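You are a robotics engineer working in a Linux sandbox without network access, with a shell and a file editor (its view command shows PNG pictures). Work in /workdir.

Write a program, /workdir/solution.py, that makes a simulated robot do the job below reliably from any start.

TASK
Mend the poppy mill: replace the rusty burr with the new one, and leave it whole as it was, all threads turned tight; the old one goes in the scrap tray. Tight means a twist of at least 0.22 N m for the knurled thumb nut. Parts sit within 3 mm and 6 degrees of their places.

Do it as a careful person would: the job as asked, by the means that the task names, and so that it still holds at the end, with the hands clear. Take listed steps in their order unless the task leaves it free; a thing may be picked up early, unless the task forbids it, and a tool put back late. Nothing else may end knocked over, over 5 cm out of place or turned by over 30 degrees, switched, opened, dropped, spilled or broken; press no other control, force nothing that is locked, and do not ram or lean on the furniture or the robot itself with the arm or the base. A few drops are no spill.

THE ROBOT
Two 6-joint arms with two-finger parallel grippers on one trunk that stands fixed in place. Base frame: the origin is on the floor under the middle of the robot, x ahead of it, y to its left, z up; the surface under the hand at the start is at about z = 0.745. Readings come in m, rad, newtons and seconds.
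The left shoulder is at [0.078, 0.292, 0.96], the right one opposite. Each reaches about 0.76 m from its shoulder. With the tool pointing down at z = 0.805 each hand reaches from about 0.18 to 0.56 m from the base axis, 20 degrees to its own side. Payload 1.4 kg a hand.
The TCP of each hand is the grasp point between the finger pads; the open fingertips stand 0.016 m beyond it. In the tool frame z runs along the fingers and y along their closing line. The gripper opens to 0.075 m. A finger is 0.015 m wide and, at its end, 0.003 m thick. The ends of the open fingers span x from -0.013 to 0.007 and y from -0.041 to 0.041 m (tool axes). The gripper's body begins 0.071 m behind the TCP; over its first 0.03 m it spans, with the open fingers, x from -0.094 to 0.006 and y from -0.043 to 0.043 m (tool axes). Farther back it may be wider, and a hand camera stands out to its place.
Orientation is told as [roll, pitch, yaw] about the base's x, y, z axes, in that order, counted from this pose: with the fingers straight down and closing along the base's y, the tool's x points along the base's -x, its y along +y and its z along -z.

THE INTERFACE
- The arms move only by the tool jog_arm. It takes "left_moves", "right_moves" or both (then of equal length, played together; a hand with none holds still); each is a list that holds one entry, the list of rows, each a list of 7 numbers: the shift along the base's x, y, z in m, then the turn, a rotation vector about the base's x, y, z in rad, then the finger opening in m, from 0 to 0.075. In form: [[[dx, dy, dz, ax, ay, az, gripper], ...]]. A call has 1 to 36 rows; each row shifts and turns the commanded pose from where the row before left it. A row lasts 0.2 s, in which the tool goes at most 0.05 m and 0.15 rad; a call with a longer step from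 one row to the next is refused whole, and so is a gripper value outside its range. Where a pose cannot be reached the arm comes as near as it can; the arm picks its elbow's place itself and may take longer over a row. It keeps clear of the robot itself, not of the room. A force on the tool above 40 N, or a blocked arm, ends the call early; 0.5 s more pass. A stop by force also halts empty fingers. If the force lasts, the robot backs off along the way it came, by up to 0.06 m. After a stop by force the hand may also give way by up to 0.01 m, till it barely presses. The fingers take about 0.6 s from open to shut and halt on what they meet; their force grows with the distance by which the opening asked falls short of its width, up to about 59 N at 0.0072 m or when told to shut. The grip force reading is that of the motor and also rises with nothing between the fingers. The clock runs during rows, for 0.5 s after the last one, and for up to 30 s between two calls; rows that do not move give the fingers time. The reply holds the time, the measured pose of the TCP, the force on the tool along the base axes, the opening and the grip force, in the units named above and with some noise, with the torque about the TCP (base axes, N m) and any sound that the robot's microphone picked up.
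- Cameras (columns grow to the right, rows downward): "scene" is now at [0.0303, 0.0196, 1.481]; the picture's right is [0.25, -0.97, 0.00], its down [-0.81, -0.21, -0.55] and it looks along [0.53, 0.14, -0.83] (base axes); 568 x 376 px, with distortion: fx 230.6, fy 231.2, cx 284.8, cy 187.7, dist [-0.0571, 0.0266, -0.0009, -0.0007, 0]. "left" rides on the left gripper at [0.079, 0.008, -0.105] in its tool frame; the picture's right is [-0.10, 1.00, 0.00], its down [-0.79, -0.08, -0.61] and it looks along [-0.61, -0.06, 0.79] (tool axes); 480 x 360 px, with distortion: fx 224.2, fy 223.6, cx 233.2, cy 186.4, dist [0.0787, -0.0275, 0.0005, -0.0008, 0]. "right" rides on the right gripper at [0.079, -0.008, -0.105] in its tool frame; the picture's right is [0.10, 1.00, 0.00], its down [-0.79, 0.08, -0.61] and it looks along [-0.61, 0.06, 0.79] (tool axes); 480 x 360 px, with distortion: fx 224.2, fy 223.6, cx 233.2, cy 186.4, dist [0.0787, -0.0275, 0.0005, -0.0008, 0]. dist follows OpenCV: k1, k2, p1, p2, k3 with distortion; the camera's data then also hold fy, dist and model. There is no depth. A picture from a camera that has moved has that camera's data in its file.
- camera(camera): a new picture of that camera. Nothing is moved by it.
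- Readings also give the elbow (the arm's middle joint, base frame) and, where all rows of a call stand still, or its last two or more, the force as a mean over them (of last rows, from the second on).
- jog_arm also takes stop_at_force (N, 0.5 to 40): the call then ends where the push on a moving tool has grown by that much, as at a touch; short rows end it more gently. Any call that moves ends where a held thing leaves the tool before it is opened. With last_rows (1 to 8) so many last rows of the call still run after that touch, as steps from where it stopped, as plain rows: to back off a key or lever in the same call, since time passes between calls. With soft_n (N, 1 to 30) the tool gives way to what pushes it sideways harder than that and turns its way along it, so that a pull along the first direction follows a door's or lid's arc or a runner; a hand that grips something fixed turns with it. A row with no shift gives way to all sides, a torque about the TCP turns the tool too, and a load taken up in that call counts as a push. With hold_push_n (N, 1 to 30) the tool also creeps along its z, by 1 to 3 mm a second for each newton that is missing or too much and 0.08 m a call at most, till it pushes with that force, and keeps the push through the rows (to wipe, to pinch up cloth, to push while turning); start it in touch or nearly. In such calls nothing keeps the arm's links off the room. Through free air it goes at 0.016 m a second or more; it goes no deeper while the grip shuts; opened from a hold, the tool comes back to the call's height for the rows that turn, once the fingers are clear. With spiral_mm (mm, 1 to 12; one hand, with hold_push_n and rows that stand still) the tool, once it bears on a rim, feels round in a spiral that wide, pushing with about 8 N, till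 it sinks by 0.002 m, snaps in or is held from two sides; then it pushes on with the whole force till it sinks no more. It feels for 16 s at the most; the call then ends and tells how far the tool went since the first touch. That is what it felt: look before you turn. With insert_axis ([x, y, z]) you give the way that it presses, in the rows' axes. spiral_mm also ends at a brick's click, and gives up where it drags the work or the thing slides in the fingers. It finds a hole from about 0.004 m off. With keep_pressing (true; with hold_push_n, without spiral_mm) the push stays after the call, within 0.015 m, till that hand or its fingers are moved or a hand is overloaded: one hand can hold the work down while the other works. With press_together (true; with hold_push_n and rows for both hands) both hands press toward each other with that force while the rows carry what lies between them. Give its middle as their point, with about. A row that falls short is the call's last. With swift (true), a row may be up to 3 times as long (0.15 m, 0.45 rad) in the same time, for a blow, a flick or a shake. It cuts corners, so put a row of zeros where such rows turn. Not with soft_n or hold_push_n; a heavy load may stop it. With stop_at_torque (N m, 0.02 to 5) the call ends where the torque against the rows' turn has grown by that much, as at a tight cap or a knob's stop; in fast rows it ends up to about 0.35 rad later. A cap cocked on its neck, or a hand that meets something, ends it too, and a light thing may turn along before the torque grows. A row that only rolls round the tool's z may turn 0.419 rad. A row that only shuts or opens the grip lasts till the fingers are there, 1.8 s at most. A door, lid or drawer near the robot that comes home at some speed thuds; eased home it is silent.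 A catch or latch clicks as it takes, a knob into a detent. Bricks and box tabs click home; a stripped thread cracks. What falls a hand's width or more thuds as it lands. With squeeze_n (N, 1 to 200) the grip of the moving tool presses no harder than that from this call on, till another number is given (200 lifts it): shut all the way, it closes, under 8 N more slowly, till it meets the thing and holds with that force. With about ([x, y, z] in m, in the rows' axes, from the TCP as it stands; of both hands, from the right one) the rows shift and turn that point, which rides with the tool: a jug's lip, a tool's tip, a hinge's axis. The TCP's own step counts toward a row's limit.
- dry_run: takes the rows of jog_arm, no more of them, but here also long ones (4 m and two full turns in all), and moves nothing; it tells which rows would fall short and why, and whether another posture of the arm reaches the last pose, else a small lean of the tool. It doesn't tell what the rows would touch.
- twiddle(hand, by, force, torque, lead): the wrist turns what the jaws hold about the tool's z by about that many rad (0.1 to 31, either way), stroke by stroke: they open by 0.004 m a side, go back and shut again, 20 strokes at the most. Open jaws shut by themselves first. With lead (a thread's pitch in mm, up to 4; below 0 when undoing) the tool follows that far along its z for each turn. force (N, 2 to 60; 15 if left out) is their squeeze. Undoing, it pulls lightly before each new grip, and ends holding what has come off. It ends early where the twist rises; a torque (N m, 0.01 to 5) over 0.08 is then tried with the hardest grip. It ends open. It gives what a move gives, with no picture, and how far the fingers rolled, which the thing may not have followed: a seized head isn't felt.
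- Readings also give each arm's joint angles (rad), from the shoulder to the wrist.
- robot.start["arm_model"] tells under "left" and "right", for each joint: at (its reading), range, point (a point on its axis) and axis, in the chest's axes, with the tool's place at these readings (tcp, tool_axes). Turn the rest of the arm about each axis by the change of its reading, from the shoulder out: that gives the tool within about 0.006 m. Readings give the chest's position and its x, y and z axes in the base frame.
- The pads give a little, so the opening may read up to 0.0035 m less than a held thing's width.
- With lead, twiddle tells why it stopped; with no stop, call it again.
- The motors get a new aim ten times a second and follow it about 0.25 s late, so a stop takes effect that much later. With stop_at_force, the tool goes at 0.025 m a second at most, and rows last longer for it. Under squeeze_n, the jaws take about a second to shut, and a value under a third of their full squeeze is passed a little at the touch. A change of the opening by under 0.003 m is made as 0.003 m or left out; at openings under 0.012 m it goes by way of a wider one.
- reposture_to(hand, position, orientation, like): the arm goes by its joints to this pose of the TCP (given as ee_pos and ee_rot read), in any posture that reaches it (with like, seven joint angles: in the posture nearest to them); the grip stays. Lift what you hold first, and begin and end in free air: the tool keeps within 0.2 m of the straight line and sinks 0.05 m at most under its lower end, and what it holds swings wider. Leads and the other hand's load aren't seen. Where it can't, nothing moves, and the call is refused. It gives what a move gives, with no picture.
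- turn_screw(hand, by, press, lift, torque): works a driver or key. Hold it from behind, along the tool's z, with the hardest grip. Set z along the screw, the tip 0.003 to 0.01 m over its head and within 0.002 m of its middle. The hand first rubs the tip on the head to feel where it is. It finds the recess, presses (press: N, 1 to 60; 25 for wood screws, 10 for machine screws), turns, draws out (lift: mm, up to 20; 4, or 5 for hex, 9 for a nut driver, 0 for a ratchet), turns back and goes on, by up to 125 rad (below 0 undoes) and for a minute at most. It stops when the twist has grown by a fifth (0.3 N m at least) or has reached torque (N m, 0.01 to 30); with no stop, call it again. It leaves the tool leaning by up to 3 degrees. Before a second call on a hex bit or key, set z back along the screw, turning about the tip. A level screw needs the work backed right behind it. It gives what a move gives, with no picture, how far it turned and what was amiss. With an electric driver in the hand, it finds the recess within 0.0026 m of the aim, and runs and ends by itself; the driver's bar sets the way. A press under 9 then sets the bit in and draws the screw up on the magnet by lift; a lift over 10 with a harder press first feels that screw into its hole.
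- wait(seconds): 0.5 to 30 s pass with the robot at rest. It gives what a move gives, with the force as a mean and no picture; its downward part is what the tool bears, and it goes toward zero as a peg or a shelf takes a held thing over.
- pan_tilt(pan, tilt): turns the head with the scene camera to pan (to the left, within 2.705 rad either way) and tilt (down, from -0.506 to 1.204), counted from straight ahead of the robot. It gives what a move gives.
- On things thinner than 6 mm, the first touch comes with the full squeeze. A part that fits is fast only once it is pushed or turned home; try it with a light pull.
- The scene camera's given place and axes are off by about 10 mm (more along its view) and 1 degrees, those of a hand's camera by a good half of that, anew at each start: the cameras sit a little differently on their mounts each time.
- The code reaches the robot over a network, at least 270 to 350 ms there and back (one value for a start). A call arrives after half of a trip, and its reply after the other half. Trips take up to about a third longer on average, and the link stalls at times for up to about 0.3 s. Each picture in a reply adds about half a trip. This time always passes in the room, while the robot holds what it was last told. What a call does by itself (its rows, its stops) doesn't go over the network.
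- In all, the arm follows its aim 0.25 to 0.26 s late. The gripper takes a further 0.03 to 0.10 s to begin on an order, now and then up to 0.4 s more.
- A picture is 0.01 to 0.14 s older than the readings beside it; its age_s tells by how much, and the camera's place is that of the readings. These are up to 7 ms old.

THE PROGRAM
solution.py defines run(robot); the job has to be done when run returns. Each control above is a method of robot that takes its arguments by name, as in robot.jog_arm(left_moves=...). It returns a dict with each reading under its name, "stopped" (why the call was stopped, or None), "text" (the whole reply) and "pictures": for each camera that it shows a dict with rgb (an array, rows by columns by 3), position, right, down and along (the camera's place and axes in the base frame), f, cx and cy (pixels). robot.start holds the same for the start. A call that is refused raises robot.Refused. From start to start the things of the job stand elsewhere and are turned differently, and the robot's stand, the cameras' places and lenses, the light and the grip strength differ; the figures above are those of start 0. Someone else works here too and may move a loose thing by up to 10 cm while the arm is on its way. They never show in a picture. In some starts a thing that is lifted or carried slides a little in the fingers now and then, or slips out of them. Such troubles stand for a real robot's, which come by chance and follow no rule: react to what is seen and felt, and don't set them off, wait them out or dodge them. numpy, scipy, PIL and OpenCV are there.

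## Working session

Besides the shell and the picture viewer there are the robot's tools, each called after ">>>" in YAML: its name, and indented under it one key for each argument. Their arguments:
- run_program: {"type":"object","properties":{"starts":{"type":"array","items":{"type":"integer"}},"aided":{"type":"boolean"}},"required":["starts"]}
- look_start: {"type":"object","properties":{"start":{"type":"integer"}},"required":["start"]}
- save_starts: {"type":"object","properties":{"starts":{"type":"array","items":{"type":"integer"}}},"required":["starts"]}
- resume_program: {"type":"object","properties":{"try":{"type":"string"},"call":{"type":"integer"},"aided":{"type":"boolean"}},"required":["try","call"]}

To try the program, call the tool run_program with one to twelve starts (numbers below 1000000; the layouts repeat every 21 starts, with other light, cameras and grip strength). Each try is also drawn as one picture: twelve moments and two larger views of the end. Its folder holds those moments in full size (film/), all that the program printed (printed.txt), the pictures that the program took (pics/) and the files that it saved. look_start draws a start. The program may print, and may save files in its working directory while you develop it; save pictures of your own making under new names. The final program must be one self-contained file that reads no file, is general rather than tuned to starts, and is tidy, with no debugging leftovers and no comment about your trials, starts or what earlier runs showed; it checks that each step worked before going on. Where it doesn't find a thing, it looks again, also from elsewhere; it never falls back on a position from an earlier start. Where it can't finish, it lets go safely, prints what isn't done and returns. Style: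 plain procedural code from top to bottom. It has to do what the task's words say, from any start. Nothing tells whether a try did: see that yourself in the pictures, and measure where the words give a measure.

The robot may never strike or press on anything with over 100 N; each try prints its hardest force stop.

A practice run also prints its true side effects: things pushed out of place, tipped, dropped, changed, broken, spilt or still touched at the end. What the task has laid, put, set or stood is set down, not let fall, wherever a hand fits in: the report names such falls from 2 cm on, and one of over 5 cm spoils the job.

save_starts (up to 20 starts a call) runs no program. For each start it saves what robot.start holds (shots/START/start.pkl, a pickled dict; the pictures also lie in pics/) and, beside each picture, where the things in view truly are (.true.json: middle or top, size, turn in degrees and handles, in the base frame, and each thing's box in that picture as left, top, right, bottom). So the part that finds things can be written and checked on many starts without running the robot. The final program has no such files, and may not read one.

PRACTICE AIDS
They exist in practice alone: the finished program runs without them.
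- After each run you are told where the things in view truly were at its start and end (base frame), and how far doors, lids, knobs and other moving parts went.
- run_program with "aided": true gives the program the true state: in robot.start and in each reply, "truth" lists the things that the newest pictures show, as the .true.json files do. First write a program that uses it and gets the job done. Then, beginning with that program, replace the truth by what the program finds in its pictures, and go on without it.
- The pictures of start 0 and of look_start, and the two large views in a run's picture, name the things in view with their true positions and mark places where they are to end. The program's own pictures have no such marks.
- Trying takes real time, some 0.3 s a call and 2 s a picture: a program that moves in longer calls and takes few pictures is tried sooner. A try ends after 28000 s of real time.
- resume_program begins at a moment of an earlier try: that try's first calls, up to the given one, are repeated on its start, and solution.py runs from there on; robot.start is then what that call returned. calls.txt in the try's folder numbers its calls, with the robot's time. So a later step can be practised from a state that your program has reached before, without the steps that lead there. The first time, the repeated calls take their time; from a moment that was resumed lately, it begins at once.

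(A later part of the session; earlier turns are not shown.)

>>> run_program:
  starts: [112,113,114,115,116,117,118,119,120,121,122,123]

```text
start 112: the program ran to its end; ended at 930 s after 503 calls; force stops 0; side effects: none; picture: runs/050_start112/film.png
truly, at the start (base frame, m): poppy mill foot middle [0.38, 0.061, 0.821], turned -102.0 degrees; new burr middle [0.552, 0.265, 0.757], turned 34.0 degrees; dark runner middle [0.38, 0.061, 0.809], turned -102.0 degrees; brass hopper middle [0.38, 0.061, 0.837], turned -102.0 degrees; mill crank middle [0.373, 0.029, 0.868], turned -102.0 degrees; thrust collar middle [0.38, 0.061, 0.867], turned -102.0 degrees; knurled thumb nut middle [0.38, 0.061, 0.88], turned -102.0 degrees; axle cap middle [0.38, 0.061, 0.896], turned -102.0 degrees; rusty burr middle [0.38, 0.061, 0.793], turned -102.0 degrees; scrap top [0.545, -0.127, 0.749], turned -98.0 degrees; scrap tray middle [0.545, -0.127, 0.756], turned -98.0 degrees; spares board middle [0.528, 0.271, 0.75], turned -113.0 degrees; blue shorts middle [0.589, 0.625, 0.78], its own corners (two of the hem, then the upper outer ends) [[0.548, 0.633, 0.746], [0.56, 0.534, 0.746], [0.671, 0.524, 0.75], [0.702, 0.653, 0.748]], the middle of its top edge [0.618, 0.561, 0.746], 18% lying open
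truly, at the end (base frame, m): poppy mill foot middle [0.38, 0.061, 0.821], turned -102.0 degrees; new burr middle [0.379, 0.061, 0.793], turned -101.0 degrees; dark runner middle [0.379, 0.061, 0.809], turned -99.0 degrees; brass hopper middle [0.379, 0.062, 0.837], turned -98.0 degrees; mill crank middle [0.374, 0.029, 0.868], turned -100.0 degrees; thrust collar middle [0.38, 0.062, 0.867], turned -101.0 degrees; knurled thumb nut middle [0.38, 0.061, 0.88], turned -106.0 degrees; axle cap middle [0.38, 0.061, 0.896], turned -104.0 degrees; rusty burr middle [0.55, -0.127, 0.755], turned 167.0 degrees; scrap top [0.545, -0.127, 0.749], turned -98.0 degrees; serviette middle [0.544, -0.413, 0.766], its own corners [[0.512, -0.391, 0.746], [0.52, -0.498, 0.746], [0.634, -0.413, 0.757], [0.534, -0.316, 0.746]], 22% lying open; spares board middle [0.528, 0.271, 0.75], turned -113.0 degrees; blue shorts middle [0.589, 0.625, 0.78], its own corners (two of the hem, then the upper outer ends) [[0.548, 0.633, 0.746], [0.56, 0.534, 0.746], [0.671, 0.524, 0.75], [0.702, 0.653, 0.748]], the middle of its top edge [0.618, 0.561, 0.746], 18% lying open
Trouble: the new burr slipped out of the fingers.
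The mill is mended and the rusty burr is in the scrap tray.

start 113: the program ran to its end; ended at 934 s after 542 calls; force stops 0; side effects: none; picture: runs/050_start113/film.png
truly, at the start (base frame, m): poppy mill foot middle [0.45, 0.021, 0.821], turned -88.0 degrees; new burr middle [0.527, 0.227, 0.757], turned -109.0 degrees; dark runner middle [0.45, 0.021, 0.809], turned -88.0 degrees; brass hopper middle [0.45, 0.021, 0.837], turned -88.0 degrees; mill crank middle [0.451, -0.012, 0.868], turned -88.0 degrees; thrust collar middle [0.45, 0.021, 0.867], turned -88.0 degrees; knurled thumb nut middle [0.45, 0.021, 0.88], turned -88.0 degrees; axle cap middle [0.45, 0.021, 0.896], turned -88.0 degrees; rusty burr middle [0.45, 0.021, 0.793], turned -88.0 degrees; scrap top [0.526, -0.201, 0.749], turned -115.0 degrees; scrap tray middle [0.526, -0.201, 0.756], turned -115.0 degrees; spares board middle [0.527, 0.227, 0.75], turned -109.0 degrees
truly, at the end (base frame, m): poppy mill foot middle [0.45, 0.021, 0.821], turned -88.0 degrees; new burr middle [0.45, 0.022, 0.793], turned -87.0 degrees; dark runner middle [0.45, 0.022, 0.809], turned -85.0 degrees; brass hopper middle [0.449, 0.021, 0.837], turned -85.0 degrees; mill crank middle [0.451, -0.012, 0.868], turned -88.0 degrees; thrust collar middle [0.45, 0.021, 0.867], turned -100.0 degrees; knurled thumb nut middle [0.45, 0.021, 0.88], turned -70.0 degrees; axle cap middle [0.45, 0.021, 0.896], turned -88.0 degrees; rusty burr middle [0.525, -0.202, 0.755], turned -164.0 degrees; scrap top [0.526, -0.201, 0.749], turned -115.0 degrees; serviette middle [0.544, -0.463, 0.766], its own corners [[0.512, -0.441, 0.746], [0.52, -0.548, 0.746], [0.634, -0.463, 0.757], [0.534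, -0.366, 0.746]], 22% lying open; blue shorts middle [0.589, 0.575, 0.78], its own corners (two of the hem, then the upper outer ends) [[0.548, 0.583, 0.746], [0.56, 0.484, 0.746], [0.671, 0.474, 0.75], [0.702, 0.603, 0.748]], the middle of its top edge [0.618, 0.511, 0.746], 18% lying open
The mill is mended and the rusty burr is in the scrap tray.

start 114: the program ran to its end; ended at 911 s after 522 calls; force stops 0; side effects: none; picture: runs/050_start114/film.png
truly, at the start (base frame, m): poppy mill foot middle [0.469, 0.048, 0.821], turned -73.0 degrees; new burr middle [0.52, 0.298, 0.757], turned -109.0 degrees; dark runner middle [0.469, 0.048, 0.809], turned -73.0 degrees; brass hopper middle [0.469, 0.048, 0.837], turned -73.0 degrees; mill crank middle [0.479, 0.016, 0.868], turned -73.0 degrees; thrust collar middle [0.469, 0.048, 0.867], turned -73.0 degrees; knurled thumb nut middle [0.469, 0.048, 0.88], turned -73.0 degrees; axle cap middle [0.469, 0.048, 0.896], turned -73.0 degrees; rusty burr middle [0.469, 0.048, 0.793], turned -73.0 degrees; scrap top [0.564, -0.206, 0.749], turned -71.0 degrees; scrap tray middle [0.564, -0.206, 0.756], turned -71.0 degrees; spares board middle [0.52, 0.298, 0.75], turned -109.0 degrees
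truly, at the end (base frame, m): poppy mill foot middle [0.469, 0.048, 0.821], turned -73.0 degrees; new burr middle [0.468, 0.048, 0.793], turned -73.0 degrees; dark runner middle [0.468, 0.048, 0.809], turned -70.0 degrees; brass hopper middle [0.468, 0.048, 0.837], turned -71.0 degrees; mill crank middle [0.478, 0.016, 0.868], turned -73.0 degrees; thrust collar middle [0.469, 0.049, 0.867], turned -80.0 degrees; knurled thumb nut middle [0.469, 0.048, 0.88], turned -53.0 degrees; axle cap middle [0.469, 0.048, 0.896], turned -68.0 degrees; rusty burr middle [0.566, -0.208, 0.755], turned -154.0 degrees; scrap top [0.564, -0.206, 0.749], turned -71.0 degrees; serviette middle [0.544, -0.463, 0.766], its own corners [[0.512, -0.441, 0.746], [0.52, -0.548, 0.746], [0.634, -0.463, 0.757], [0.534, -0.366, 0.746]], 22% lying open; spares board middle [0.52, 0.298, 0.75], turned -109.0 degrees; blue shorts middle [0.589, 0.575, 0.78], its own corners (two of the hem, then the upper outer ends) [[0.548, 0.583, 0.746], [0.56, 0.484, 0.746], [0.671, 0.474, 0.75], [0.702, 0.603, 0.748]], the middle of its top edge [0.618, 0.511, 0.746], 18% lying open
The mill is mended and the rusty burr is in the scrap tray.

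start 115: the program ran to its end; ended at 854 s after 470 calls; force stops 0; side effects: none; picture: runs/050_start115/film.png
truly, at the start (base frame, m): poppy mill foot middle [0.479, 0.128, 0.821], turned -87.0 degrees; new burr middle [0.593, 0.325, 0.757], turned -95.0 degrees; dark runner middle [0.479, 0.128, 0.809], turned -87.0 degrees; brass hopper middle [0.479, 0.128, 0.837], turned -87.0 degrees; mill crank middle [0.481, 0.095, 0.868], turned -87.0 degrees; thrust collar middle [0.479, 0.128, 0.867], turned -87.0 degrees; knurled thumb nut middle [0.479, 0.128, 0.88], turned -87.0 degrees; axle cap middle [0.479, 0.128, 0.896], turned -87.0 degrees; rusty burr middle [0.479, 0.128, 0.793], turned -87.0 degrees; scrap top [0.615, -0.152, 0.749], turned -63.0 degrees; spares board middle [0.593, 0.325, 0.75], turned -95.0 degrees
truly, at the end (base frame, m): poppy mill foot middle [0.479, 0.128, 0.821], turned -87.0 degrees; new burr middle [0.479, 0.129, 0.793], turned -88.0 degrees; dark runner middle [0.479, 0.129, 0.809], turned -85.0 degrees; brass hopper middle [0.479, 0.129, 0.837], turned -85.0 degrees; mill crank middle [0.481, 0.095, 0.868], turned -87.0 degrees; thrust collar middle [0.479, 0.129, 0.867], turned -91.0 degrees; knurled thumb nut middle [0.479, 0.128, 0.88], turned -80.0 degrees; axle cap middle [0.479, 0.128, 0.896], turned -90.0 degrees; rusty burr middle [0.617, -0.154, 0.755], turned -170.0 degrees; scrap top [0.615, -0.152, 0.749], turned -63.0 degrees; serviette middle [0.594, -0.413, 0.766], its own corners [[0.562, -0.391, 0.746], [0.57, -0.498, 0.746], [0.684, -0.413, 0.757], [0.584, -0.316, 0.746]], 22% lying open
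The mill is mended and the rusty burr is in the scrap tray.

start 116: the program ran to its end; ended at 851 s after 467 calls; force stops 0; side effects: none; picture: runs/050_start116/film.png
truly, at the start (base frame, m): poppy mill foot middle [0.453, 0.112, 0.821], turned -26.0 degrees; new burr middle [0.549, 0.317, 0.757], turned -103.0 degrees; dark runner middle [0.453, 0.112, 0.809], turned -26.0 degrees; brass hopper middle [0.453, 0.112, 0.837], turned -26.0 degrees; mill crank middle [0.483, 0.097, 0.868], turned -26.0 degrees; thrust collar middle [0.453, 0.112, 0.867], turned -26.0 degrees; knurled thumb nut middle [0.453, 0.112, 0.88], turned -26.0 degrees; axle cap middle [0.453, 0.112, 0.896], turned -26.0 degrees; rusty burr middle [0.453, 0.112, 0.793], turned -26.0 degrees; scrap top [0.582, -0.134, 0.749], turned -67.0 degrees; spares board middle [0.549, 0.317, 0.75], turned -103.0 degrees; scrap tray middle [0.582, -0.134, 0.756], turned -67.0 degrees
truly, at the end (base frame, m): poppy mill foot middle [0.453, 0.112, 0.821], turned -26.0 degrees; new burr middle [0.452, 0.112, 0.793], turned 154.0 degrees; dark runner middle [0.452, 0.112, 0.809], turned -26.0 degrees; brass hopper middle [0.452, 0.112, 0.837], turned -29.0 degrees; mill crank middle [0.481, 0.095, 0.868], turned -31.0 degrees; thrust collar middle [0.452, 0.112, 0.867], turned -21.0 degrees; knurled thumb nut middle [0.453, 0.112, 0.88], turned -21.0 degrees; axle cap middle [0.453, 0.112, 0.896], turned -27.0 degrees; rusty burr middle [0.585, -0.135, 0.755], turned -85.0 degrees; scrap top [0.582, -0.134, 0.749], turned -67.0 degrees; serviette middle [0.544, -0.413, 0.766], its own corners [[0.512, -0.391, 0.746], [0.52, -0.498, 0.746], [0.634, -0.413, 0.757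], [0.534, -0.316, 0.746]], 22% lying open; spares board middle [0.549, 0.317, 0.75], turned -103.0 degrees; blue shorts middle [0.589, 0.625, 0.78], its own corners (two of the hem, then the upper outer ends) [[0.548, 0.633, 0.746], [0.56, 0.534, 0.746], [0.671, 0.524, 0.75], [0.702, 0.653, 0.748]], the middle of its top edge [0.618, 0.561, 0.746], 18% lying open
The mill is mended and the rusty burr is in the scrap tray.

start 117: the program ran to its end; ended at 958 s after 554 calls; force stops 0; side effects: none; picture: runs/050_start117/film.png
truly, at the start (base frame, m): poppy mill foot middle [0.44, -0.034, 0.821], turned -52.0 degrees; new burr middle [0.54, 0.156, 0.757], turned -119.0 degrees; dark runner middle [0.44, -0.034, 0.809], turned -52.0 degrees; brass hopper middle [0.44, -0.034, 0.837], turned -52.0 degrees; mill crank middle [0.461, -0.06, 0.868], turned -52.0 degrees; thrust collar middle [0.44, -0.034, 0.867], turned -52.0 degrees; knurled thumb nut middle [0.44, -0.034, 0.88], turned -52.0 degrees; axle cap middle [0.44, -0.034, 0.896], turned -52.0 degrees; rusty burr middle [0.44, -0.034, 0.793], turned -52.0 degrees; scrap top [0.558, -0.236, 0.749], turned -73.0 degrees; spares board middle [0.527, 0.182, 0.75], turned -99.0 degrees; scrap tray middle [0.558, -0.236, 0.756], turned -73.0 degrees; blue shorts middle [0.589, 0.525, 0.78], its own corners (two of the hem, then the upper outer ends) [[0.548, 0.533, 0.746], [0.56, 0.434, 0.746], [0.671, 0.424, 0.75], [0.702, 0.553, 0.748]], the middle of its top edge [0.618, 0.461, 0.746], 18% lying open
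truly, at the end (base frame, m): poppy mill foot middle [0.44, -0.034, 0.821], turned -52.0 degrees; new burr middle [0.44, -0.033, 0.793], turned -53.0 degrees; dark runner middle [0.441, -0.034, 0.809], turned -52.0 degrees; brass hopper middle [0.44, -0.034, 0.837], turned -52.0 degrees; mill crank middle [0.46, -0.061, 0.868], turned -55.0 degrees; thrust collar middle [0.44, -0.033, 0.867], turned -50.0 degrees; knurled thumb nut middle [0.44, -0.034, 0.88], turned -46.0 degrees; axle cap middle [0.44, -0.034, 0.896], turned -48.0 degrees; rusty burr middle [0.56, -0.238, 0.755], turned 164.0 degrees; scrap top [0.558, -0.236, 0.749], turned -73.0 degrees; serviette middle [0.544, -0.513, 0.766], its own corners [[0.512, -0.491, 0.746], [0.52, -0.598, 0.746], [0.634, -0.513, 0.757], [0.534, -0.416, 0.746]], 22% lying open; blue shorts middle [0.589, 0.525, 0.78], its own corners (two of the hem, then the upper outer ends) [[0.548, 0.533, 0.746], [0.56, 0.434, 0.746], [0.671, 0.424, 0.75], [0.702, 0.553, 0.748]], the middle of its top edge [0.618, 0.461, 0.746], 18% lying open
Trouble: the rusty burr slipped out of the fingers.
The mill is mended and the rusty burr is in the scrap tray.

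start 118: the program ran to its end; ended at 859 s after 360 calls; force stops 0; side effects: none; picture: runs/050_start118/film.png
truly, at the start (base frame, m): poppy mill foot middle [0.439, 0.184, 0.821], turned -108.0 degrees; dark runner middle [0.439, 0.184, 0.809], turned -108.0 degrees; brass hopper middle [0.439, 0.184, 0.837], turned -108.0 degrees; mill crank middle [0.428, 0.152, 0.868], turned -108.0 degrees; thrust collar middle [0.439, 0.184, 0.867], turned -108.0 degrees; knurled thumb nut middle [0.439, 0.184, 0.88], turned -108.0 degrees; axle cap middle [0.439, 0.184, 0.896], turned -108.0 degrees; rusty burr middle [0.439, 0.184, 0.793], turned -108.0 degrees; scrap top [0.605, -0.048, 0.749], turned -88.0 degrees; serviette middle [0.594, -0.313, 0.766], its own corners [[0.562, -0.291, 0.746], [0.571, -0.397, 0.746], [0.684, -0.313, 0.757], [0.584, -0.216, 0.746]], 22% lying open; scrap tray middle [0.605, -0.048, 0.756], turned -88.0 degrees; spares board middle [0.601, 0.443, 0.75], turned -92.0 degrees
truly, at the end (base frame, m): poppy mill foot middle [0.439, 0.184, 0.821], turned -108.0 degrees; new burr middle [0.601, 0.443, 0.757], turned -92.0 degrees; dark runner middle [0.439, 0.184, 0.809], turned -108.0 degrees; brass hopper middle [0.439, 0.184, 0.837], turned -108.0 degrees; mill crank middle [0.428, 0.151, 0.868], turned -108.0 degrees; thrust collar middle [0.438, 0.183, 0.868], turned -107.0 degrees; knurled thumb nut middle [0.439, 0.184, 0.887], turned -28.0 degrees; axle cap middle [0.313, 0.224, 0.753], turned -106.0 degrees; rusty burr middle [0.439, 0.184, 0.793], turned -108.0 degrees; scrap top [0.605, -0.048, 0.749], turned -88.0 degrees; spares board middle [0.601, 0.443, 0.75], turned -92.0 degrees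; serviette middle [0.594, -0.313, 0.766], its own corners [[0.562, -0.291, 0.746], [0.571, -0.397, 0.746], [0.684, -0.313, 0.757], [0.584, -0.216, 0.746]], 22% lying open
Trouble: the nut slipped out of the fingers.
Trouble: the nut cannot be stood up.
Trouble: the nut cannot be stood up.
Trouble: the nut cannot be stood up.
Trouble: the nut cannot be stood up.
Trouble: the nut cannot be stood up.
Not done: taking off the nut, taking off the collar, taking off the hopper, taking off the runner, taking off the rusty burr, putting the rusty burr in the scrap tray, putting on the new burr, putting on the runner, putting on the hopper, putting on the collar, putting on the nut, turning the nut tight, putting on the cap, checking the mill.

start 119: the program ran to its end; ended at 835 s after 474 calls; force stops 0; side effects: none; picture: runs/050_start119/film.png
truly, at the start (base frame, m): poppy mill foot middle [0.49, 0.185, 0.821], turned -61.0 degrees; new burr middle [0.492, 0.394, 0.757], turned -36.0 degrees; dark runner middle [0.49, 0.184, 0.809], turned -61.0 degrees; brass hopper middle [0.49, 0.184, 0.837], turned -61.0 degrees; mill crank middle [0.506, 0.155, 0.868], turned -61.0 degrees; thrust collar middle [0.49, 0.185, 0.867], turned -61.0 degrees; knurled thumb nut middle [0.49, 0.185, 0.88], turned -61.0 degrees; axle cap middle [0.49, 0.185, 0.896], turned -61.0 degrees; rusty burr middle [0.49, 0.185, 0.793], turned -61.0 degrees; scrap top [0.543, -0.052, 0.749], turned -106.0 degrees; serviette middle [0.544, -0.313, 0.766], its own corners [[0.512, -0.291, 0.746], [0.521, -0.397, 0.746], [0.634, -0.313, 0.757], [0.534, -0.216, 0.746]], 22% lying open; scrap tray middle [0.543, -0.052, 0.756], turned -106.0 degrees; spares board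 middle [0.516, 0.388, 0.75], turned -88.0 degrees
truly, at the end (base frame, m): poppy mill foot middle [0.49, 0.185, 0.821], turned -61.0 degrees; new burr middle [0.49, 0.184, 0.793], turned -61.0 degrees; dark runner middle [0.489, 0.185, 0.809], turned -55.0 degrees; brass hopper middle [0.49, 0.185, 0.837], turned -55.0 degrees; mill crank middle [0.508, 0.157, 0.868], turned -57.0 degrees; thrust collar middle [0.49, 0.185, 0.867], turned -71.0 degrees; knurled thumb nut middle [0.49, 0.185, 0.88], turned -42.0 degrees; axle cap middle [0.49, 0.185, 0.896], turned -59.0 degrees; rusty burr middle [0.545, -0.051, 0.755], turned -122.0 degrees; scrap top [0.543, -0.052, 0.749], turned -106.0 degrees; spares board middle [0.515, 0.387, 0.75], turned -88.0 degrees; serviette middle [0.544, -0.313, 0.766], its own corners [[0.512, -0.291, 0.746], [0.521, -0.397, 0.746], [0.634, -0.313, 0.757], [0.534, -0.216, 0.746]], 22% lying open
The mill is mended and the rusty burr is in the scrap tray.

start 120: the program ran to its end; ended at 1199 s after 648 calls; force stops 0; side effects: none; picture: runs/050_start120/film.png
truly, at the start (base frame, m): poppy mill foot middle [0.47, 0.065, 0.821], turned -33.0 degrees; new burr middle [0.503, 0.317, 0.757], turned 102.0 degrees; dark runner middle [0.47, 0.065, 0.809], turned -33.0 degrees; brass hopper middle [0.47, 0.065, 0.837], turned -33.0 degrees; mill crank middle [0.498, 0.046, 0.868], turned -33.0 degrees; thrust collar middle [0.47, 0.065, 0.867], turned -33.0 degrees; knurled thumb nut middle [0.47, 0.065, 0.88], turned -33.0 degrees; axle cap middle [0.47, 0.065, 0.896], turned -33.0 degrees; rusty burr middle [0.47, 0.065, 0.793], turned -33.0 degrees; scrap top [0.544, -0.132, 0.749],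 turned -89.0 degrees; scrap tray middle [0.544, -0.132, 0.756], turned -89.0 degrees; spares board middle [0.52, 0.341, 0.75], turned -80.0 degrees
truly, at the end (base frame, m): poppy mill foot middle [0.438, 0.021, 0.821], turned -51.0 degrees; new burr middle [0.438, 0.021, 0.793], turned -51.0 degrees; dark runner middle [0.438, 0.021, 0.809], turned -32.0 degrees; brass hopper middle [0.438, 0.022, 0.837], turned -31.0 degrees; mill crank middle [0.466, 0.003, 0.868], turned -34.0 degrees; thrust collar middle [0.438, 0.022, 0.867], turned -51.0 degrees; knurled thumb nut middle [0.438, 0.021, 0.88], turned -35.0 degrees; axle cap middle [0.438, 0.021, 0.896], turned -39.0 degrees; rusty burr middle [0.544, -0.133, 0.755], turned -87.0 degrees; scrap top [0.544, -0.132, 0.749], turned -89.0 degrees; serviette middle [0.544, -0.413, 0.766], its own corners [[0.512, -0.391, 0.746], [0.52, -0.498, 0.746], [0.634, -0.413, 0.757], [0.534, -0.316, 0.746]], 22% lying open; spares board middle [0.52, 0.342, 0.75], turned -81.0 degrees; blue shorts middle [0.589, 0.625, 0.78], its own corners (two of the hem, then the upper outer ends) [[0.548, 0.633, 0.746], [0.56, 0.534, 0.746], [0.671, 0.524, 0.75], [0.702, 0.653, 0.748]], the middle of its top edge [0.618, 0.561, 0.746], 18% lying open
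Trouble: the new burr does not drop onto its pins.
The mill is mended and the rusty burr is in the scrap tray.

start 121: the program ran to its end; ended at 1014 s after 578 calls; force stops 0; side effects: none; picture: runs/050_start121/film.png
truly, at the start (base frame, m): poppy mill foot middle [0.453, 0.112, 0.821], turned -82.0 degrees; new burr middle [0.519, 0.317, 0.757], turned 3.0 degrees; dark runner middle [0.453, 0.112, 0.809], turned -82.0 degrees; brass hopper middle [0.453, 0.112, 0.837], turned -82.0 degrees; mill crank middle [0.457, 0.079, 0.868], turned -82.0 degrees; thrust collar middle [0.453, 0.112, 0.867], turned -82.0 degrees; knurled thumb nut middle [0.453, 0.112, 0.88], turned -82.0 degrees; axle cap middle [0.453, 0.112, 0.896], turned -82.0 degrees; rusty burr middle [0.453, 0.112, 0.793], turned -82.0 degrees; scrap top [0.5, -0.057, 0.749], turned -77.0 degrees; scrap tray middle [0.5, -0.057, 0.756], turned -77.0 degrees; spares board middle [0.517, 0.33, 0.75], turned -100.0 degrees
truly, at the end (base frame, m): poppy mill foot middle [0.453, 0.112, 0.821], turned -82.0 degrees; new burr middle [0.452, 0.113, 0.793], turned -81.0 degrees; dark runner middle [0.452, 0.113, 0.809], turned -78.0 degrees; brass hopper middle [0.452, 0.113, 0.837], turned -76.0 degrees; mill crank middle [0.46, 0.08, 0.868], turned -78.0 degrees; thrust collar middle [0.453, 0.113, 0.867], turned -93.0 degrees; knurled thumb nut middle [0.453, 0.112, 0.88], turned -67.0 degrees; axle cap middle [0.453, 0.112, 0.896], turned -81.0 degrees; rusty burr middle [0.5, -0.057, 0.755], turned -125.0 degrees; scrap top [0.5, -0.057, 0.749], turned -77.0 degrees; spares board middle [0.517, 0.33, 0.75], turned -100.0 degrees; serviette middle [0.544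, -0.413, 0.766], its own corners [[0.512, -0.391, 0.746], [0.52, -0.498, 0.746], [0.634, -0.413, 0.757], [0.534, -0.316, 0.746]], 22% lying open; blue shorts middle [0.589, 0.625, 0.78], its own corners (two of the hem, then the upper outer ends) [[0.548, 0.633, 0.746], [0.56, 0.534, 0.746], [0.671, 0.524, 0.75], [0.702, 0.653, 0.748]], the middle of its top edge [0.618, 0.561, 0.746], 18% lying open
Trouble: the runner slipped out of the fingers.
Trouble: the runner slipped out of the fingers.
Trouble: the rusty burr slipped out of the fingers.
The mill is mended and the rusty burr is in the scrap tray.

start 122: the program ran to its end; ended at 975 s after 572 calls; force stops 0; side effects: none; picture: runs/050_start122/film.png
truly, at the start (base frame, m): poppy mill foot middle [0.522, 0.173, 0.821], turned -101.0 degrees; new burr middle [0.563, 0.378, 0.757], turned -42.0 degrees; dark runner middle [0.522, 0.173, 0.809], turned -101.0 degrees; brass hopper middle [0.522, 0.173, 0.837], turned -101.0 degrees; mill crank middle [0.516, 0.14, 0.868], turned -101.0 degrees; thrust collar middle [0.522, 0.173, 0.867], turned -101.0 degrees; knurled thumb nut middle [0.522, 0.173, 0.88], turned -101.0 degrees; axle cap middle [0.522, 0.173, 0.896], turned -101.0 degrees; rusty burr middle [0.522, 0.173, 0.793], turned -101.0 degrees; scrap top [0.564, -0.051, 0.749], turned -115.0 degrees; scrap tray middle [0.564, -0.051, 0.756], turned -115.0 degrees; spares board middle [0.576, 0.382, 0.75], turned -58.0 degrees
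truly, at the end (base frame, m): poppy mill foot middle [0.522, 0.173, 0.821], turned -101.0 degrees; new burr middle [0.522, 0.174, 0.793], turned -101.0 degrees; dark runner middle [0.522, 0.174, 0.809], turned -106.0 degrees; brass hopper middle [0.522, 0.174, 0.837], turned -105.0 degrees; mill crank middle [0.512, 0.142, 0.868], turned -107.0 degrees; thrust collar middle [0.523, 0.173, 0.867], turned -118.0 degrees; knurled thumb nut middle [0.522, 0.173, 0.88], turned -105.0 degrees; axle cap middle [0.522, 0.173, 0.896], turned -99.0 degrees; rusty burr middle [0.569, -0.053, 0.755], turned -176.0 degrees; scrap top [0.564, -0.051, 0.749], turned -115.0 degrees; spares board middle [0.576, 0.382, 0.75], turned -58.0 degrees; serviette middle [0.594, -0.363, 0.766], its own corners [[0.562, -0.341, 0.746], [0.57, -0.448, 0.746], [0.684, -0.363, 0.757], [0.584, -0.266, 0.746]], 22% lying open
The mill is mended and the rusty burr is in the scrap tray.

start 123: the program ran to its end; ended at 835 s after 458 calls; force stops 0; side effects: none; picture: runs/050_start123/film.png
truly, at the start (base frame, m): poppy mill foot middle [0.442, 0.155, 0.821], turned -100.0 degrees; new burr middle [0.526, 0.353, 0.757], turned -96.0 degrees; dark runner middle [0.442, 0.154, 0.809], turned -100.0 degrees; brass hopper middle [0.442, 0.154, 0.837], turned -100.0 degrees; mill crank middle [0.436, 0.122, 0.868], turned -100.0 degrees; thrust collar middle [0.442, 0.154, 0.867], turned -100.0 degrees; knurled thumb nut middle [0.442, 0.155, 0.88], turned -100.0 degrees; axle cap middle [0.442, 0.155, 0.896], turned -100.0 degrees; rusty burr middle [0.442, 0.154, 0.793], turned -100.0 degrees; scrap top [0.51, -0.009, 0.749], turned -84.0 degrees; serviette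 middle [0.544, -0.363, 0.766], its own corners [[0.512, -0.341, 0.746], [0.521, -0.447, 0.746], [0.634, -0.363, 0.757], [0.534, -0.266, 0.746]], 22% lying open; scrap tray middle [0.51, -0.009, 0.756], turned -84.0 degrees; spares board middle [0.523, 0.33, 0.75], turned -95.0 degrees
truly, at the end (base frame, m): poppy mill foot middle [0.442, 0.154, 0.821], turned -101.0 degrees; new burr middle [0.441, 0.154, 0.793], turned -100.0 degrees; dark runner middle [0.441, 0.155, 0.809], turned -98.0 degrees; brass hopper middle [0.441, 0.155, 0.837], turned -96.0 degrees; mill crank middle [0.437, 0.122, 0.868], turned -98.0 degrees; thrust collar middle [0.442, 0.155, 0.867], turned -111.0 degrees; knurled thumb nut middle [0.442, 0.154, 0.88], turned -100.0 degrees; axle cap middle [0.442, 0.154, 0.896], turned -99.0 degrees; rusty burr middle [0.512, -0.009, 0.755], turned -146.0 degrees; scrap top [0.51, -0.009, 0.749], turned -84.0 degrees; spares board middle [0.524, 0.33, 0.75], turned -95.0 degrees; serviette middle [0.544, -0.363, 0.766], its own corners [[0.512, -0.341, 0.746], [0.521, -0.447, 0.746], [0.634, -0.363, 0.757], [0.534, -0.266, 0.746]], 22% lying open; blue shorts middle [0.589, 0.675, 0.78], its own corners (two of the hem, then the upper outer ends) [[0.548, 0.683, 0.746], [0.56, 0.584, 0.746], [0.671, 0.575, 0.75], [0.702, 0.703, 0.748]], the middle of its top edge [0.617, 0.611, 0.746], 18% lying open
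The mill is mended and the rusty burr is in the scrap tray.
```

```bash
cd /workdir; ls runs/050_start118 runs/050_start118/pics | head -70 | tr '\n' ' '; sed -n '60,135p' runs/050_start118/calls.txt | cut -c1-150 | grep -vE "jog_arm *$" | tail -50
```

```text
runs/050_start118: calls.txt film film.png pics printed.txt solution.py  runs/050_start118/pics: 000_left.json 000_left.png 000_right.json 000_right.png 000_scene.json 000_scene.png 005_scene.json 005_scene.png 007_left.json 007_left.png 009_left.json 009_left.png 011_left.json 011_left.png 014_left.json 014_left.png 017_left.json 017_left.png 019_left.json 019_left.png 022_left.json 022_left.png 029_left.json 029_left.png 038_left.json 038_left.png 041_left.json 041_left.png 109_left.json 109_left.png 115_left.json 115_left.png 126_left.json 126_left.png 129_left.json 129_left.png 131_left.json 131_left.png 133_left.json 133_left.png 136_left.json 136_left.png 138_left.json 138_left.png 140_left.json 140_left.png 143_left.json 143_left.png 146_left.json 146_left.png 149_left.json 149_left.png 152_left.json 152_left.png 154_left.json 154_left.png 158_left.json 158_left.png 160_left.json 160_left.png 164_left.json 84 184.6 s camera
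89 191.4 s camera
91 195.7 s wait
99 215.6 s camera
101 219.7 s camera
103 224.2 s camera
105 227.9 s camera
107 234.2 s camera
109 239.3 s camera
111 245.2 s camera
113 251.5 s camera
116 261.1 s camera
118 265.8 s camera
121 273.6 s camera
123 278.1 s camera
126 285.9 s camera
128 290.5 s camera
131 298.4 s camera
133 303.0 s camera
```

View /workdir/runs/050_start118/film.png

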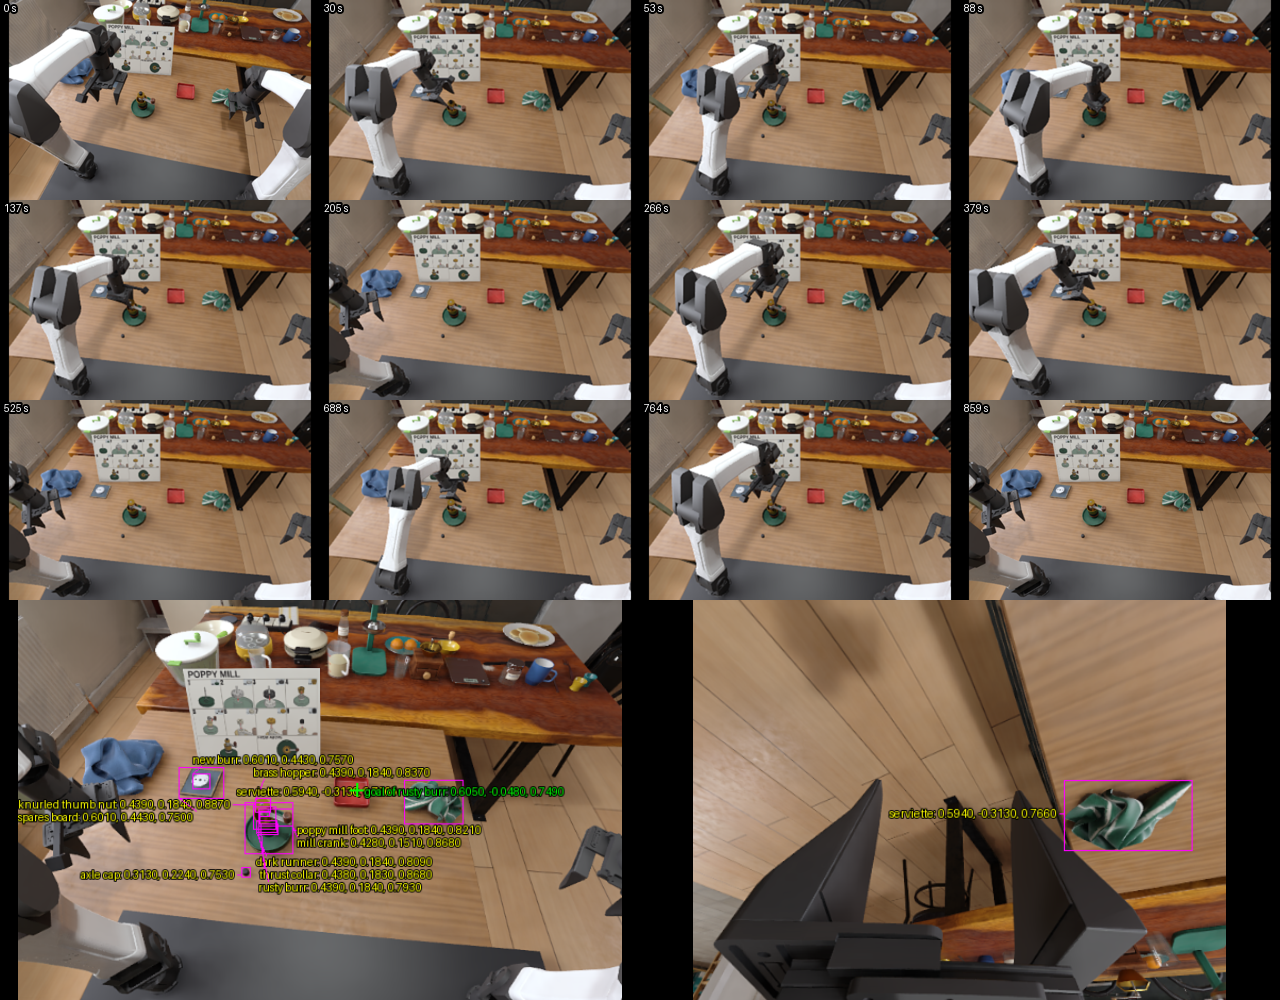

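```bash
cd /workdir; cat > exp_lim.py <<'E'
import dev
def limit(n):
    def patch(sol,r):
        rec=sol.find_fallen; count=[0]
        def g(part):
            count[0]+=1
            if count[0]>n: raise dev.End('limit')
            return rec(part)
        sol.find_fallen=g
    return patch
E
./go.sh "patch=exp_lim.limit(2),until=10" "import exp_lim"; cat solution.py
```

```text
import sys
sys.path.insert(0,'/workdir')
import dev
import exp_lim
def run(robot):
    dev.run(robot,patch=exp_lim.limit(2),until=10)
```

>>> run_program:
  starts: [118,120]
  aided: true

```text
start 118: the program ran to its end; ended at 549 s after 297 calls; force stops 0; side effects: none; picture: runs/051_start118/film.png
truly, at the start (base frame, m): poppy mill foot middle [0.439, 0.184, 0.821], turned -108.0 degrees; dark runner middle [0.439, 0.184, 0.809], turned -108.0 degrees; brass hopper middle [0.439, 0.184, 0.837], turned -108.0 degrees; mill crank middle [0.428, 0.152, 0.868], turned -108.0 degrees; thrust collar middle [0.439, 0.184, 0.867], turned -108.0 degrees; knurled thumb nut middle [0.439, 0.184, 0.88], turned -108.0 degrees; axle cap middle [0.439, 0.184, 0.896], turned -108.0 degrees; rusty burr middle [0.439, 0.184, 0.793], turned -108.0 degrees; scrap top [0.605, -0.048, 0.749], turned -88.0 degrees; serviette middle [0.594, -0.313, 0.766], its own corners [[0.562, -0.291, 0.746], [0.571, -0.397, 0.746], [0.684, -0.313, 0.757], [0.584, -0.216, 0.746]], 22% lying open; scrap tray middle [0.605, -0.048, 0.756], turned -88.0 degrees; spares board middle [0.601, 0.443, 0.75], turned -92.0 degrees
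truly, at the end (base frame, m): poppy mill foot middle [0.439, 0.184, 0.821], turned -108.0 degrees; new burr middle [0.438, 0.184, 0.793], turned -107.0 degrees; dark runner middle [0.439, 0.184, 0.809], turned -106.0 degrees; brass hopper middle [0.273, 0.342, 0.769], turned 46.0 degrees; mill crank middle [0.297, 0.366, 0.8], turned 46.0 degrees; thrust collar middle [0.332, 0.285, 0.751], turned -92.0 degrees; knurled thumb nut middle [0.273, 0.167, 0.752], turned -31.0 degrees; axle cap middle [0.316, 0.226, 0.753], turned -107.0 degrees; rusty burr middle [0.606, -0.05, 0.755], turned 144.0 degrees; scrap top [0.605, -0.048, 0.749], turned -88.0 degrees; scrap tray middle [0.605, -0.048, 0.756], turned -88.0 degrees; spares board middle [0.601, 0.443, 0.75], turned -92.0 degrees; mill leaflet middle [0.799, 0.282, 0.878], turned -84.0 degrees; serviette middle [0.594, -0.313, 0.766], its own corners [[0.562, -0.291, 0.746], [0.571, -0.397, 0.746], [0.684, -0.313, 0.757], [0.584, -0.216, 0.746]], 22% lying open
222 Trouble: the new burr slipped out of the fingers.
End before step 10
calls 297 t 548.7 real 1012

start 120: the program ran to its end; ended at 542 s after 289 calls; force stops 0; side effects: none; picture: runs/051_start120/film.png
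truly, at the start (base frame, m): poppy mill foot middle [0.47, 0.065, 0.821], turned -33.0 degrees; new burr middle [0.503, 0.317, 0.757], turned 102.0 degrees; dark runner middle [0.47, 0.065, 0.809], turned -33.0 degrees; brass hopper middle [0.47, 0.065, 0.837], turned -33.0 degrees; mill crank middle [0.498, 0.046, 0.868], turned -33.0 degrees; thrust collar middle [0.47, 0.065, 0.867], turned -33.0 degrees; knurled thumb nut middle [0.47, 0.065, 0.88], turned -33.0 degrees; axle cap middle [0.47, 0.065, 0.896], turned -33.0 degrees; rusty burr middle [0.47, 0.065, 0.793], turned -33.0 degrees; scrap top [0.544, -0.132, 0.749], turned -89.0 degrees; scrap tray middle [0.544, -0.132, 0.756], turned -89.0 degrees; spares board middle [0.52, 0.341, 0.75], turned -80.0 degrees
truly, at the end (base frame, m): poppy mill foot middle [0.47, 0.065, 0.821], turned -33.0 degrees; new burr middle [0.469, 0.065, 0.793], turned -33.0 degrees; dark runner middle [0.47, 0.065, 0.809], turned -31.0 degrees; brass hopper middle [0.322, 0.229, 0.769], turned 33.0 degrees; mill crank middle [0.35, 0.248, 0.8], turned 33.0 degrees; thrust collar middle [0.303, 0.151, 0.751], turned -32.0 degrees; knurled thumb nut middle [0.326, 0.073, 0.752], turned 52.0 degrees; axle cap middle [0.364, 0.131, 0.753], turned -32.0 degrees; rusty burr middle [0.545, -0.132, 0.755], turned -87.0 degrees; scrap top [0.544, -0.132, 0.749], turned -89.0 degrees; scrap tray middle [0.544, -0.132, 0.756], turned -89.0 degrees; mill leaflet middle [0.762, 0.113, 0.878], turned -90.0 degrees; spares board middle [0.52, 0.341, 0.75], turned -81.0 degrees; serviette middle [0.544, -0.413, 0.766], its own corners [[0.512, -0.391, 0.746], [0.52, -0.498, 0.746], [0.634, -0.413, 0.757], [0.534, -0.316, 0.746]],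 22% lying open
End before step 10
calls 289 t 541.2 real 1032
```

```bash
cd /workdir; ls runs/050_start120/pics/*left.png | sed 's/.*\///;s/_left.png//' | tr '\n' ' '; echo; grep -vE "jog_arm *$" runs/050_start120/calls.txt | awk '{printf "%s:%s:%s ",$1,$2,$4}' | cut -c1-2500; echo; grep "=== step" runs/051_start120/log.txt | tr '\n' ' '; head -c 600 runs/050_start120/pics/007_left.json
```

```text
000 008 009 011 014 017 019 022 035 044 047 134 140 148 150 162 170 172 182 190 192 198 205 208 213 221 255 257 265 273 275 284 286 289 377 385 388 390 392 403 405 437 439 446 448 458 461 468 470 496 498 505 507 521 523 531 533 545 547 645 659 661 669 675 682 688 695 706 708 
3:7.4:pan_tilt 4:7.8:camera 6:13.8:camera 7:14.6:camera 9:17.9:camera 11:20.9:camera 13:26.2:camera 15:29.8:camera 17:33.3:camera 28:47.3:camera 35:57.8:camera 37:62.9:camera 105:225.7:camera 110:233.4:camera 117:244.8:camera 119:248.4:camera 130:263.1:camera 137:274.0:camera 139:279.4:camera 148:293.4:camera 155:305.0:camera 157:309.5:camera 162:318.6:camera 169:330.2:camera 171:334.7:camera 176:344.0:camera 183:354.9:camera 186:364.4:camera 187:365.3:camera 189:368.9:camera 191:372.9:camera 193:377.4:camera 199:385.3:camera 201:390.5:camera 211:403.8:camera 214:412.6:camera 216:416.4:camera 224:426.4:camera 231:439.7:camera 233:447.4:camera 241:460.3:camera 243:463.2:camera 246:467.1:camera 328:642.7:camera 336:667.2:camera 338:669.2:camera 340:673.3:camera 342:676.9:camera 353:692.6:camera 355:695.8:camera 385:746.3:camera 387:750.6:camera 394:761.7:camera 396:764.4:camera 406:780.0:camera 408:784.8:camera 415:796.7:camera 417:799.7:camera 442:840.6:camera 444:846.0:camera 451:857.5:camera 453:860.0:camera 466:877.1:camera 468:880.9:camera 476:893.3:camera 478:896.0:camera 490:911.5:camera 492:916.0:camera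 586:1113.6:camera 599:1131.2:camera 601:1133.6:camera 609:1142.5:camera 615:1151.1:camera 622:1158.7:camera 628:1167.3:camera 635:1175.1:camera 645:1190.7:camera 647:1194.8:camera 

0 0 === step 0 15 30 === step 1 29 52 === step 2 114 241 === step 3 128 264 === step 4 142 291 === step 5 161 321 === step 6 179 351 === step 7 213 410 === step 8 265 502 === step 9 head: cannot open 'runs/050_start120/pics/007_left.json' for reading: No such file or directory
```

View /workdir/runs/050_start120/film.png

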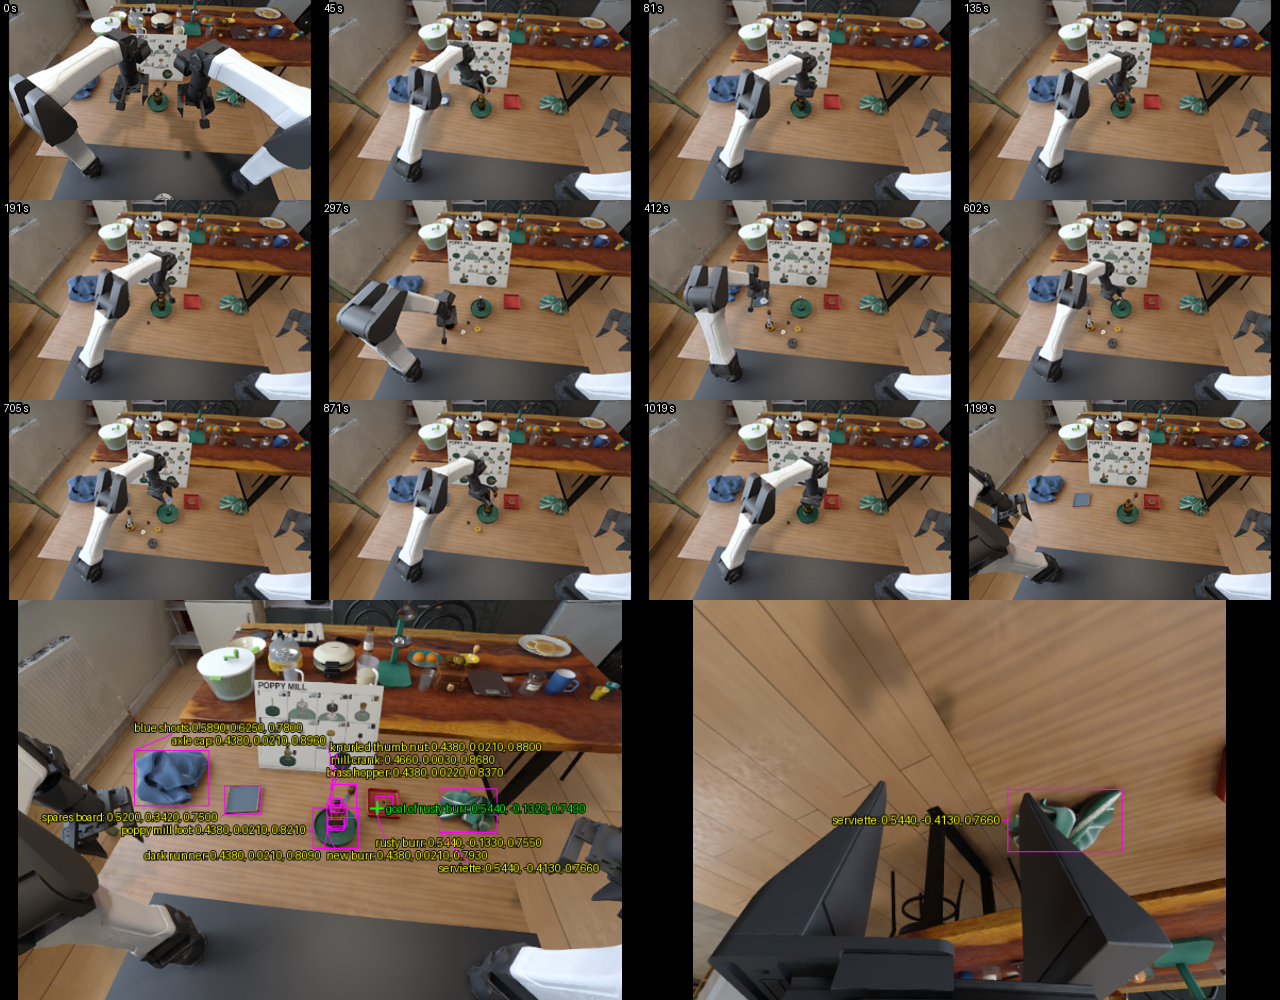

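```bash
cd /workdir/runs/050_start120/pics; python ../../../mont.py /tmp/pics.png 3 1 273_left.png 275_left.png 284_left.png 286_left.png 289_left.png 377_left.png 385_left.png 388_left.png 390_left.png; cat 377_left.json | tr -d ' \n' | cut -c1-500; echo; sed -n '240,345p' ../calls.txt | awk '{printf "%s:%s ",$1,$2}'; ls ../film
```

```text
{"position":[0.3025,-0.0918,0.9432],"right":[-0.5428,0.8316,-0.118],"down":[0.8128,0.5554,0.1756],"along":[0.2114,-0.0006,-0.9774],"f":224.2,"cx":233.2,"cy":186.4,"fy":223.6,"dist":[0.0787,-0.0275,0.0005,-0.0008,0],"model":"radial","age_s":0.025}

240:459.9 241:460.3 242:462.8 243:463.2 244:465.5 245:466.6 246:467.1 247:469.5 248:470.6 249:472.4 250:475.6 251:477.4 252:479.2 253:482.2 254:483.6 255:484.9 256:486.1 257:489.5 258:491.2 259:494.3 260:496.2 261:499.1 262:500.4 263:501.7 264:505.0 265:506.4 266:509.8 267:511.3 268:514.4 269:515.8 270:517.1 271:520.4 272:521.8 273:525.0 274:526.8 275:529.7 276:531.0 277:532.3 278:535.6 279:537.1 280:540.2 281:541.7 282:544.7 283:546.0 284:547.4 285:550.7 286:552.2 287:555.3 288:557.2 289:560.2 290:561.5 291:563.0 292:566.3 293:567.8 294:570.9 295:572.7 296:575.6 297:576.9 298:578.2 299:581.6 300:583.1 301:586.2 302:588.3 303:591.3 304:592.6 305:593.9 306:597.3 307:598.8 308:601.8 309:604.0 310:607.1 311:608.4 312:609.7 313:613.0 314:614.6 315:617.7 316:620.2 317:622.9 318:624.2 319:625.5 320:628.8 321:630.2 322:634.4 323:636.5 324:637.9 325:639.1 326:640.8 327:642.3 328:642.7 329:644.1 330:649.8 331:655.4 332:656.6 333:658.0 334:663.5 335:666.9 336:667.2 337:668.7 338:669.2 339:672.9 340:673.3 341:676.5 342:676.9 343:678.8 344:679.9 345:681.0 00_0s.png
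01_45s.png
02_81s.png
03_135s.png
04_191s.png
05_297s.png
06_412s.png
07_602s.png
08_705s.png
09_871s.png
10_1019s.png
11_1199s.png
```

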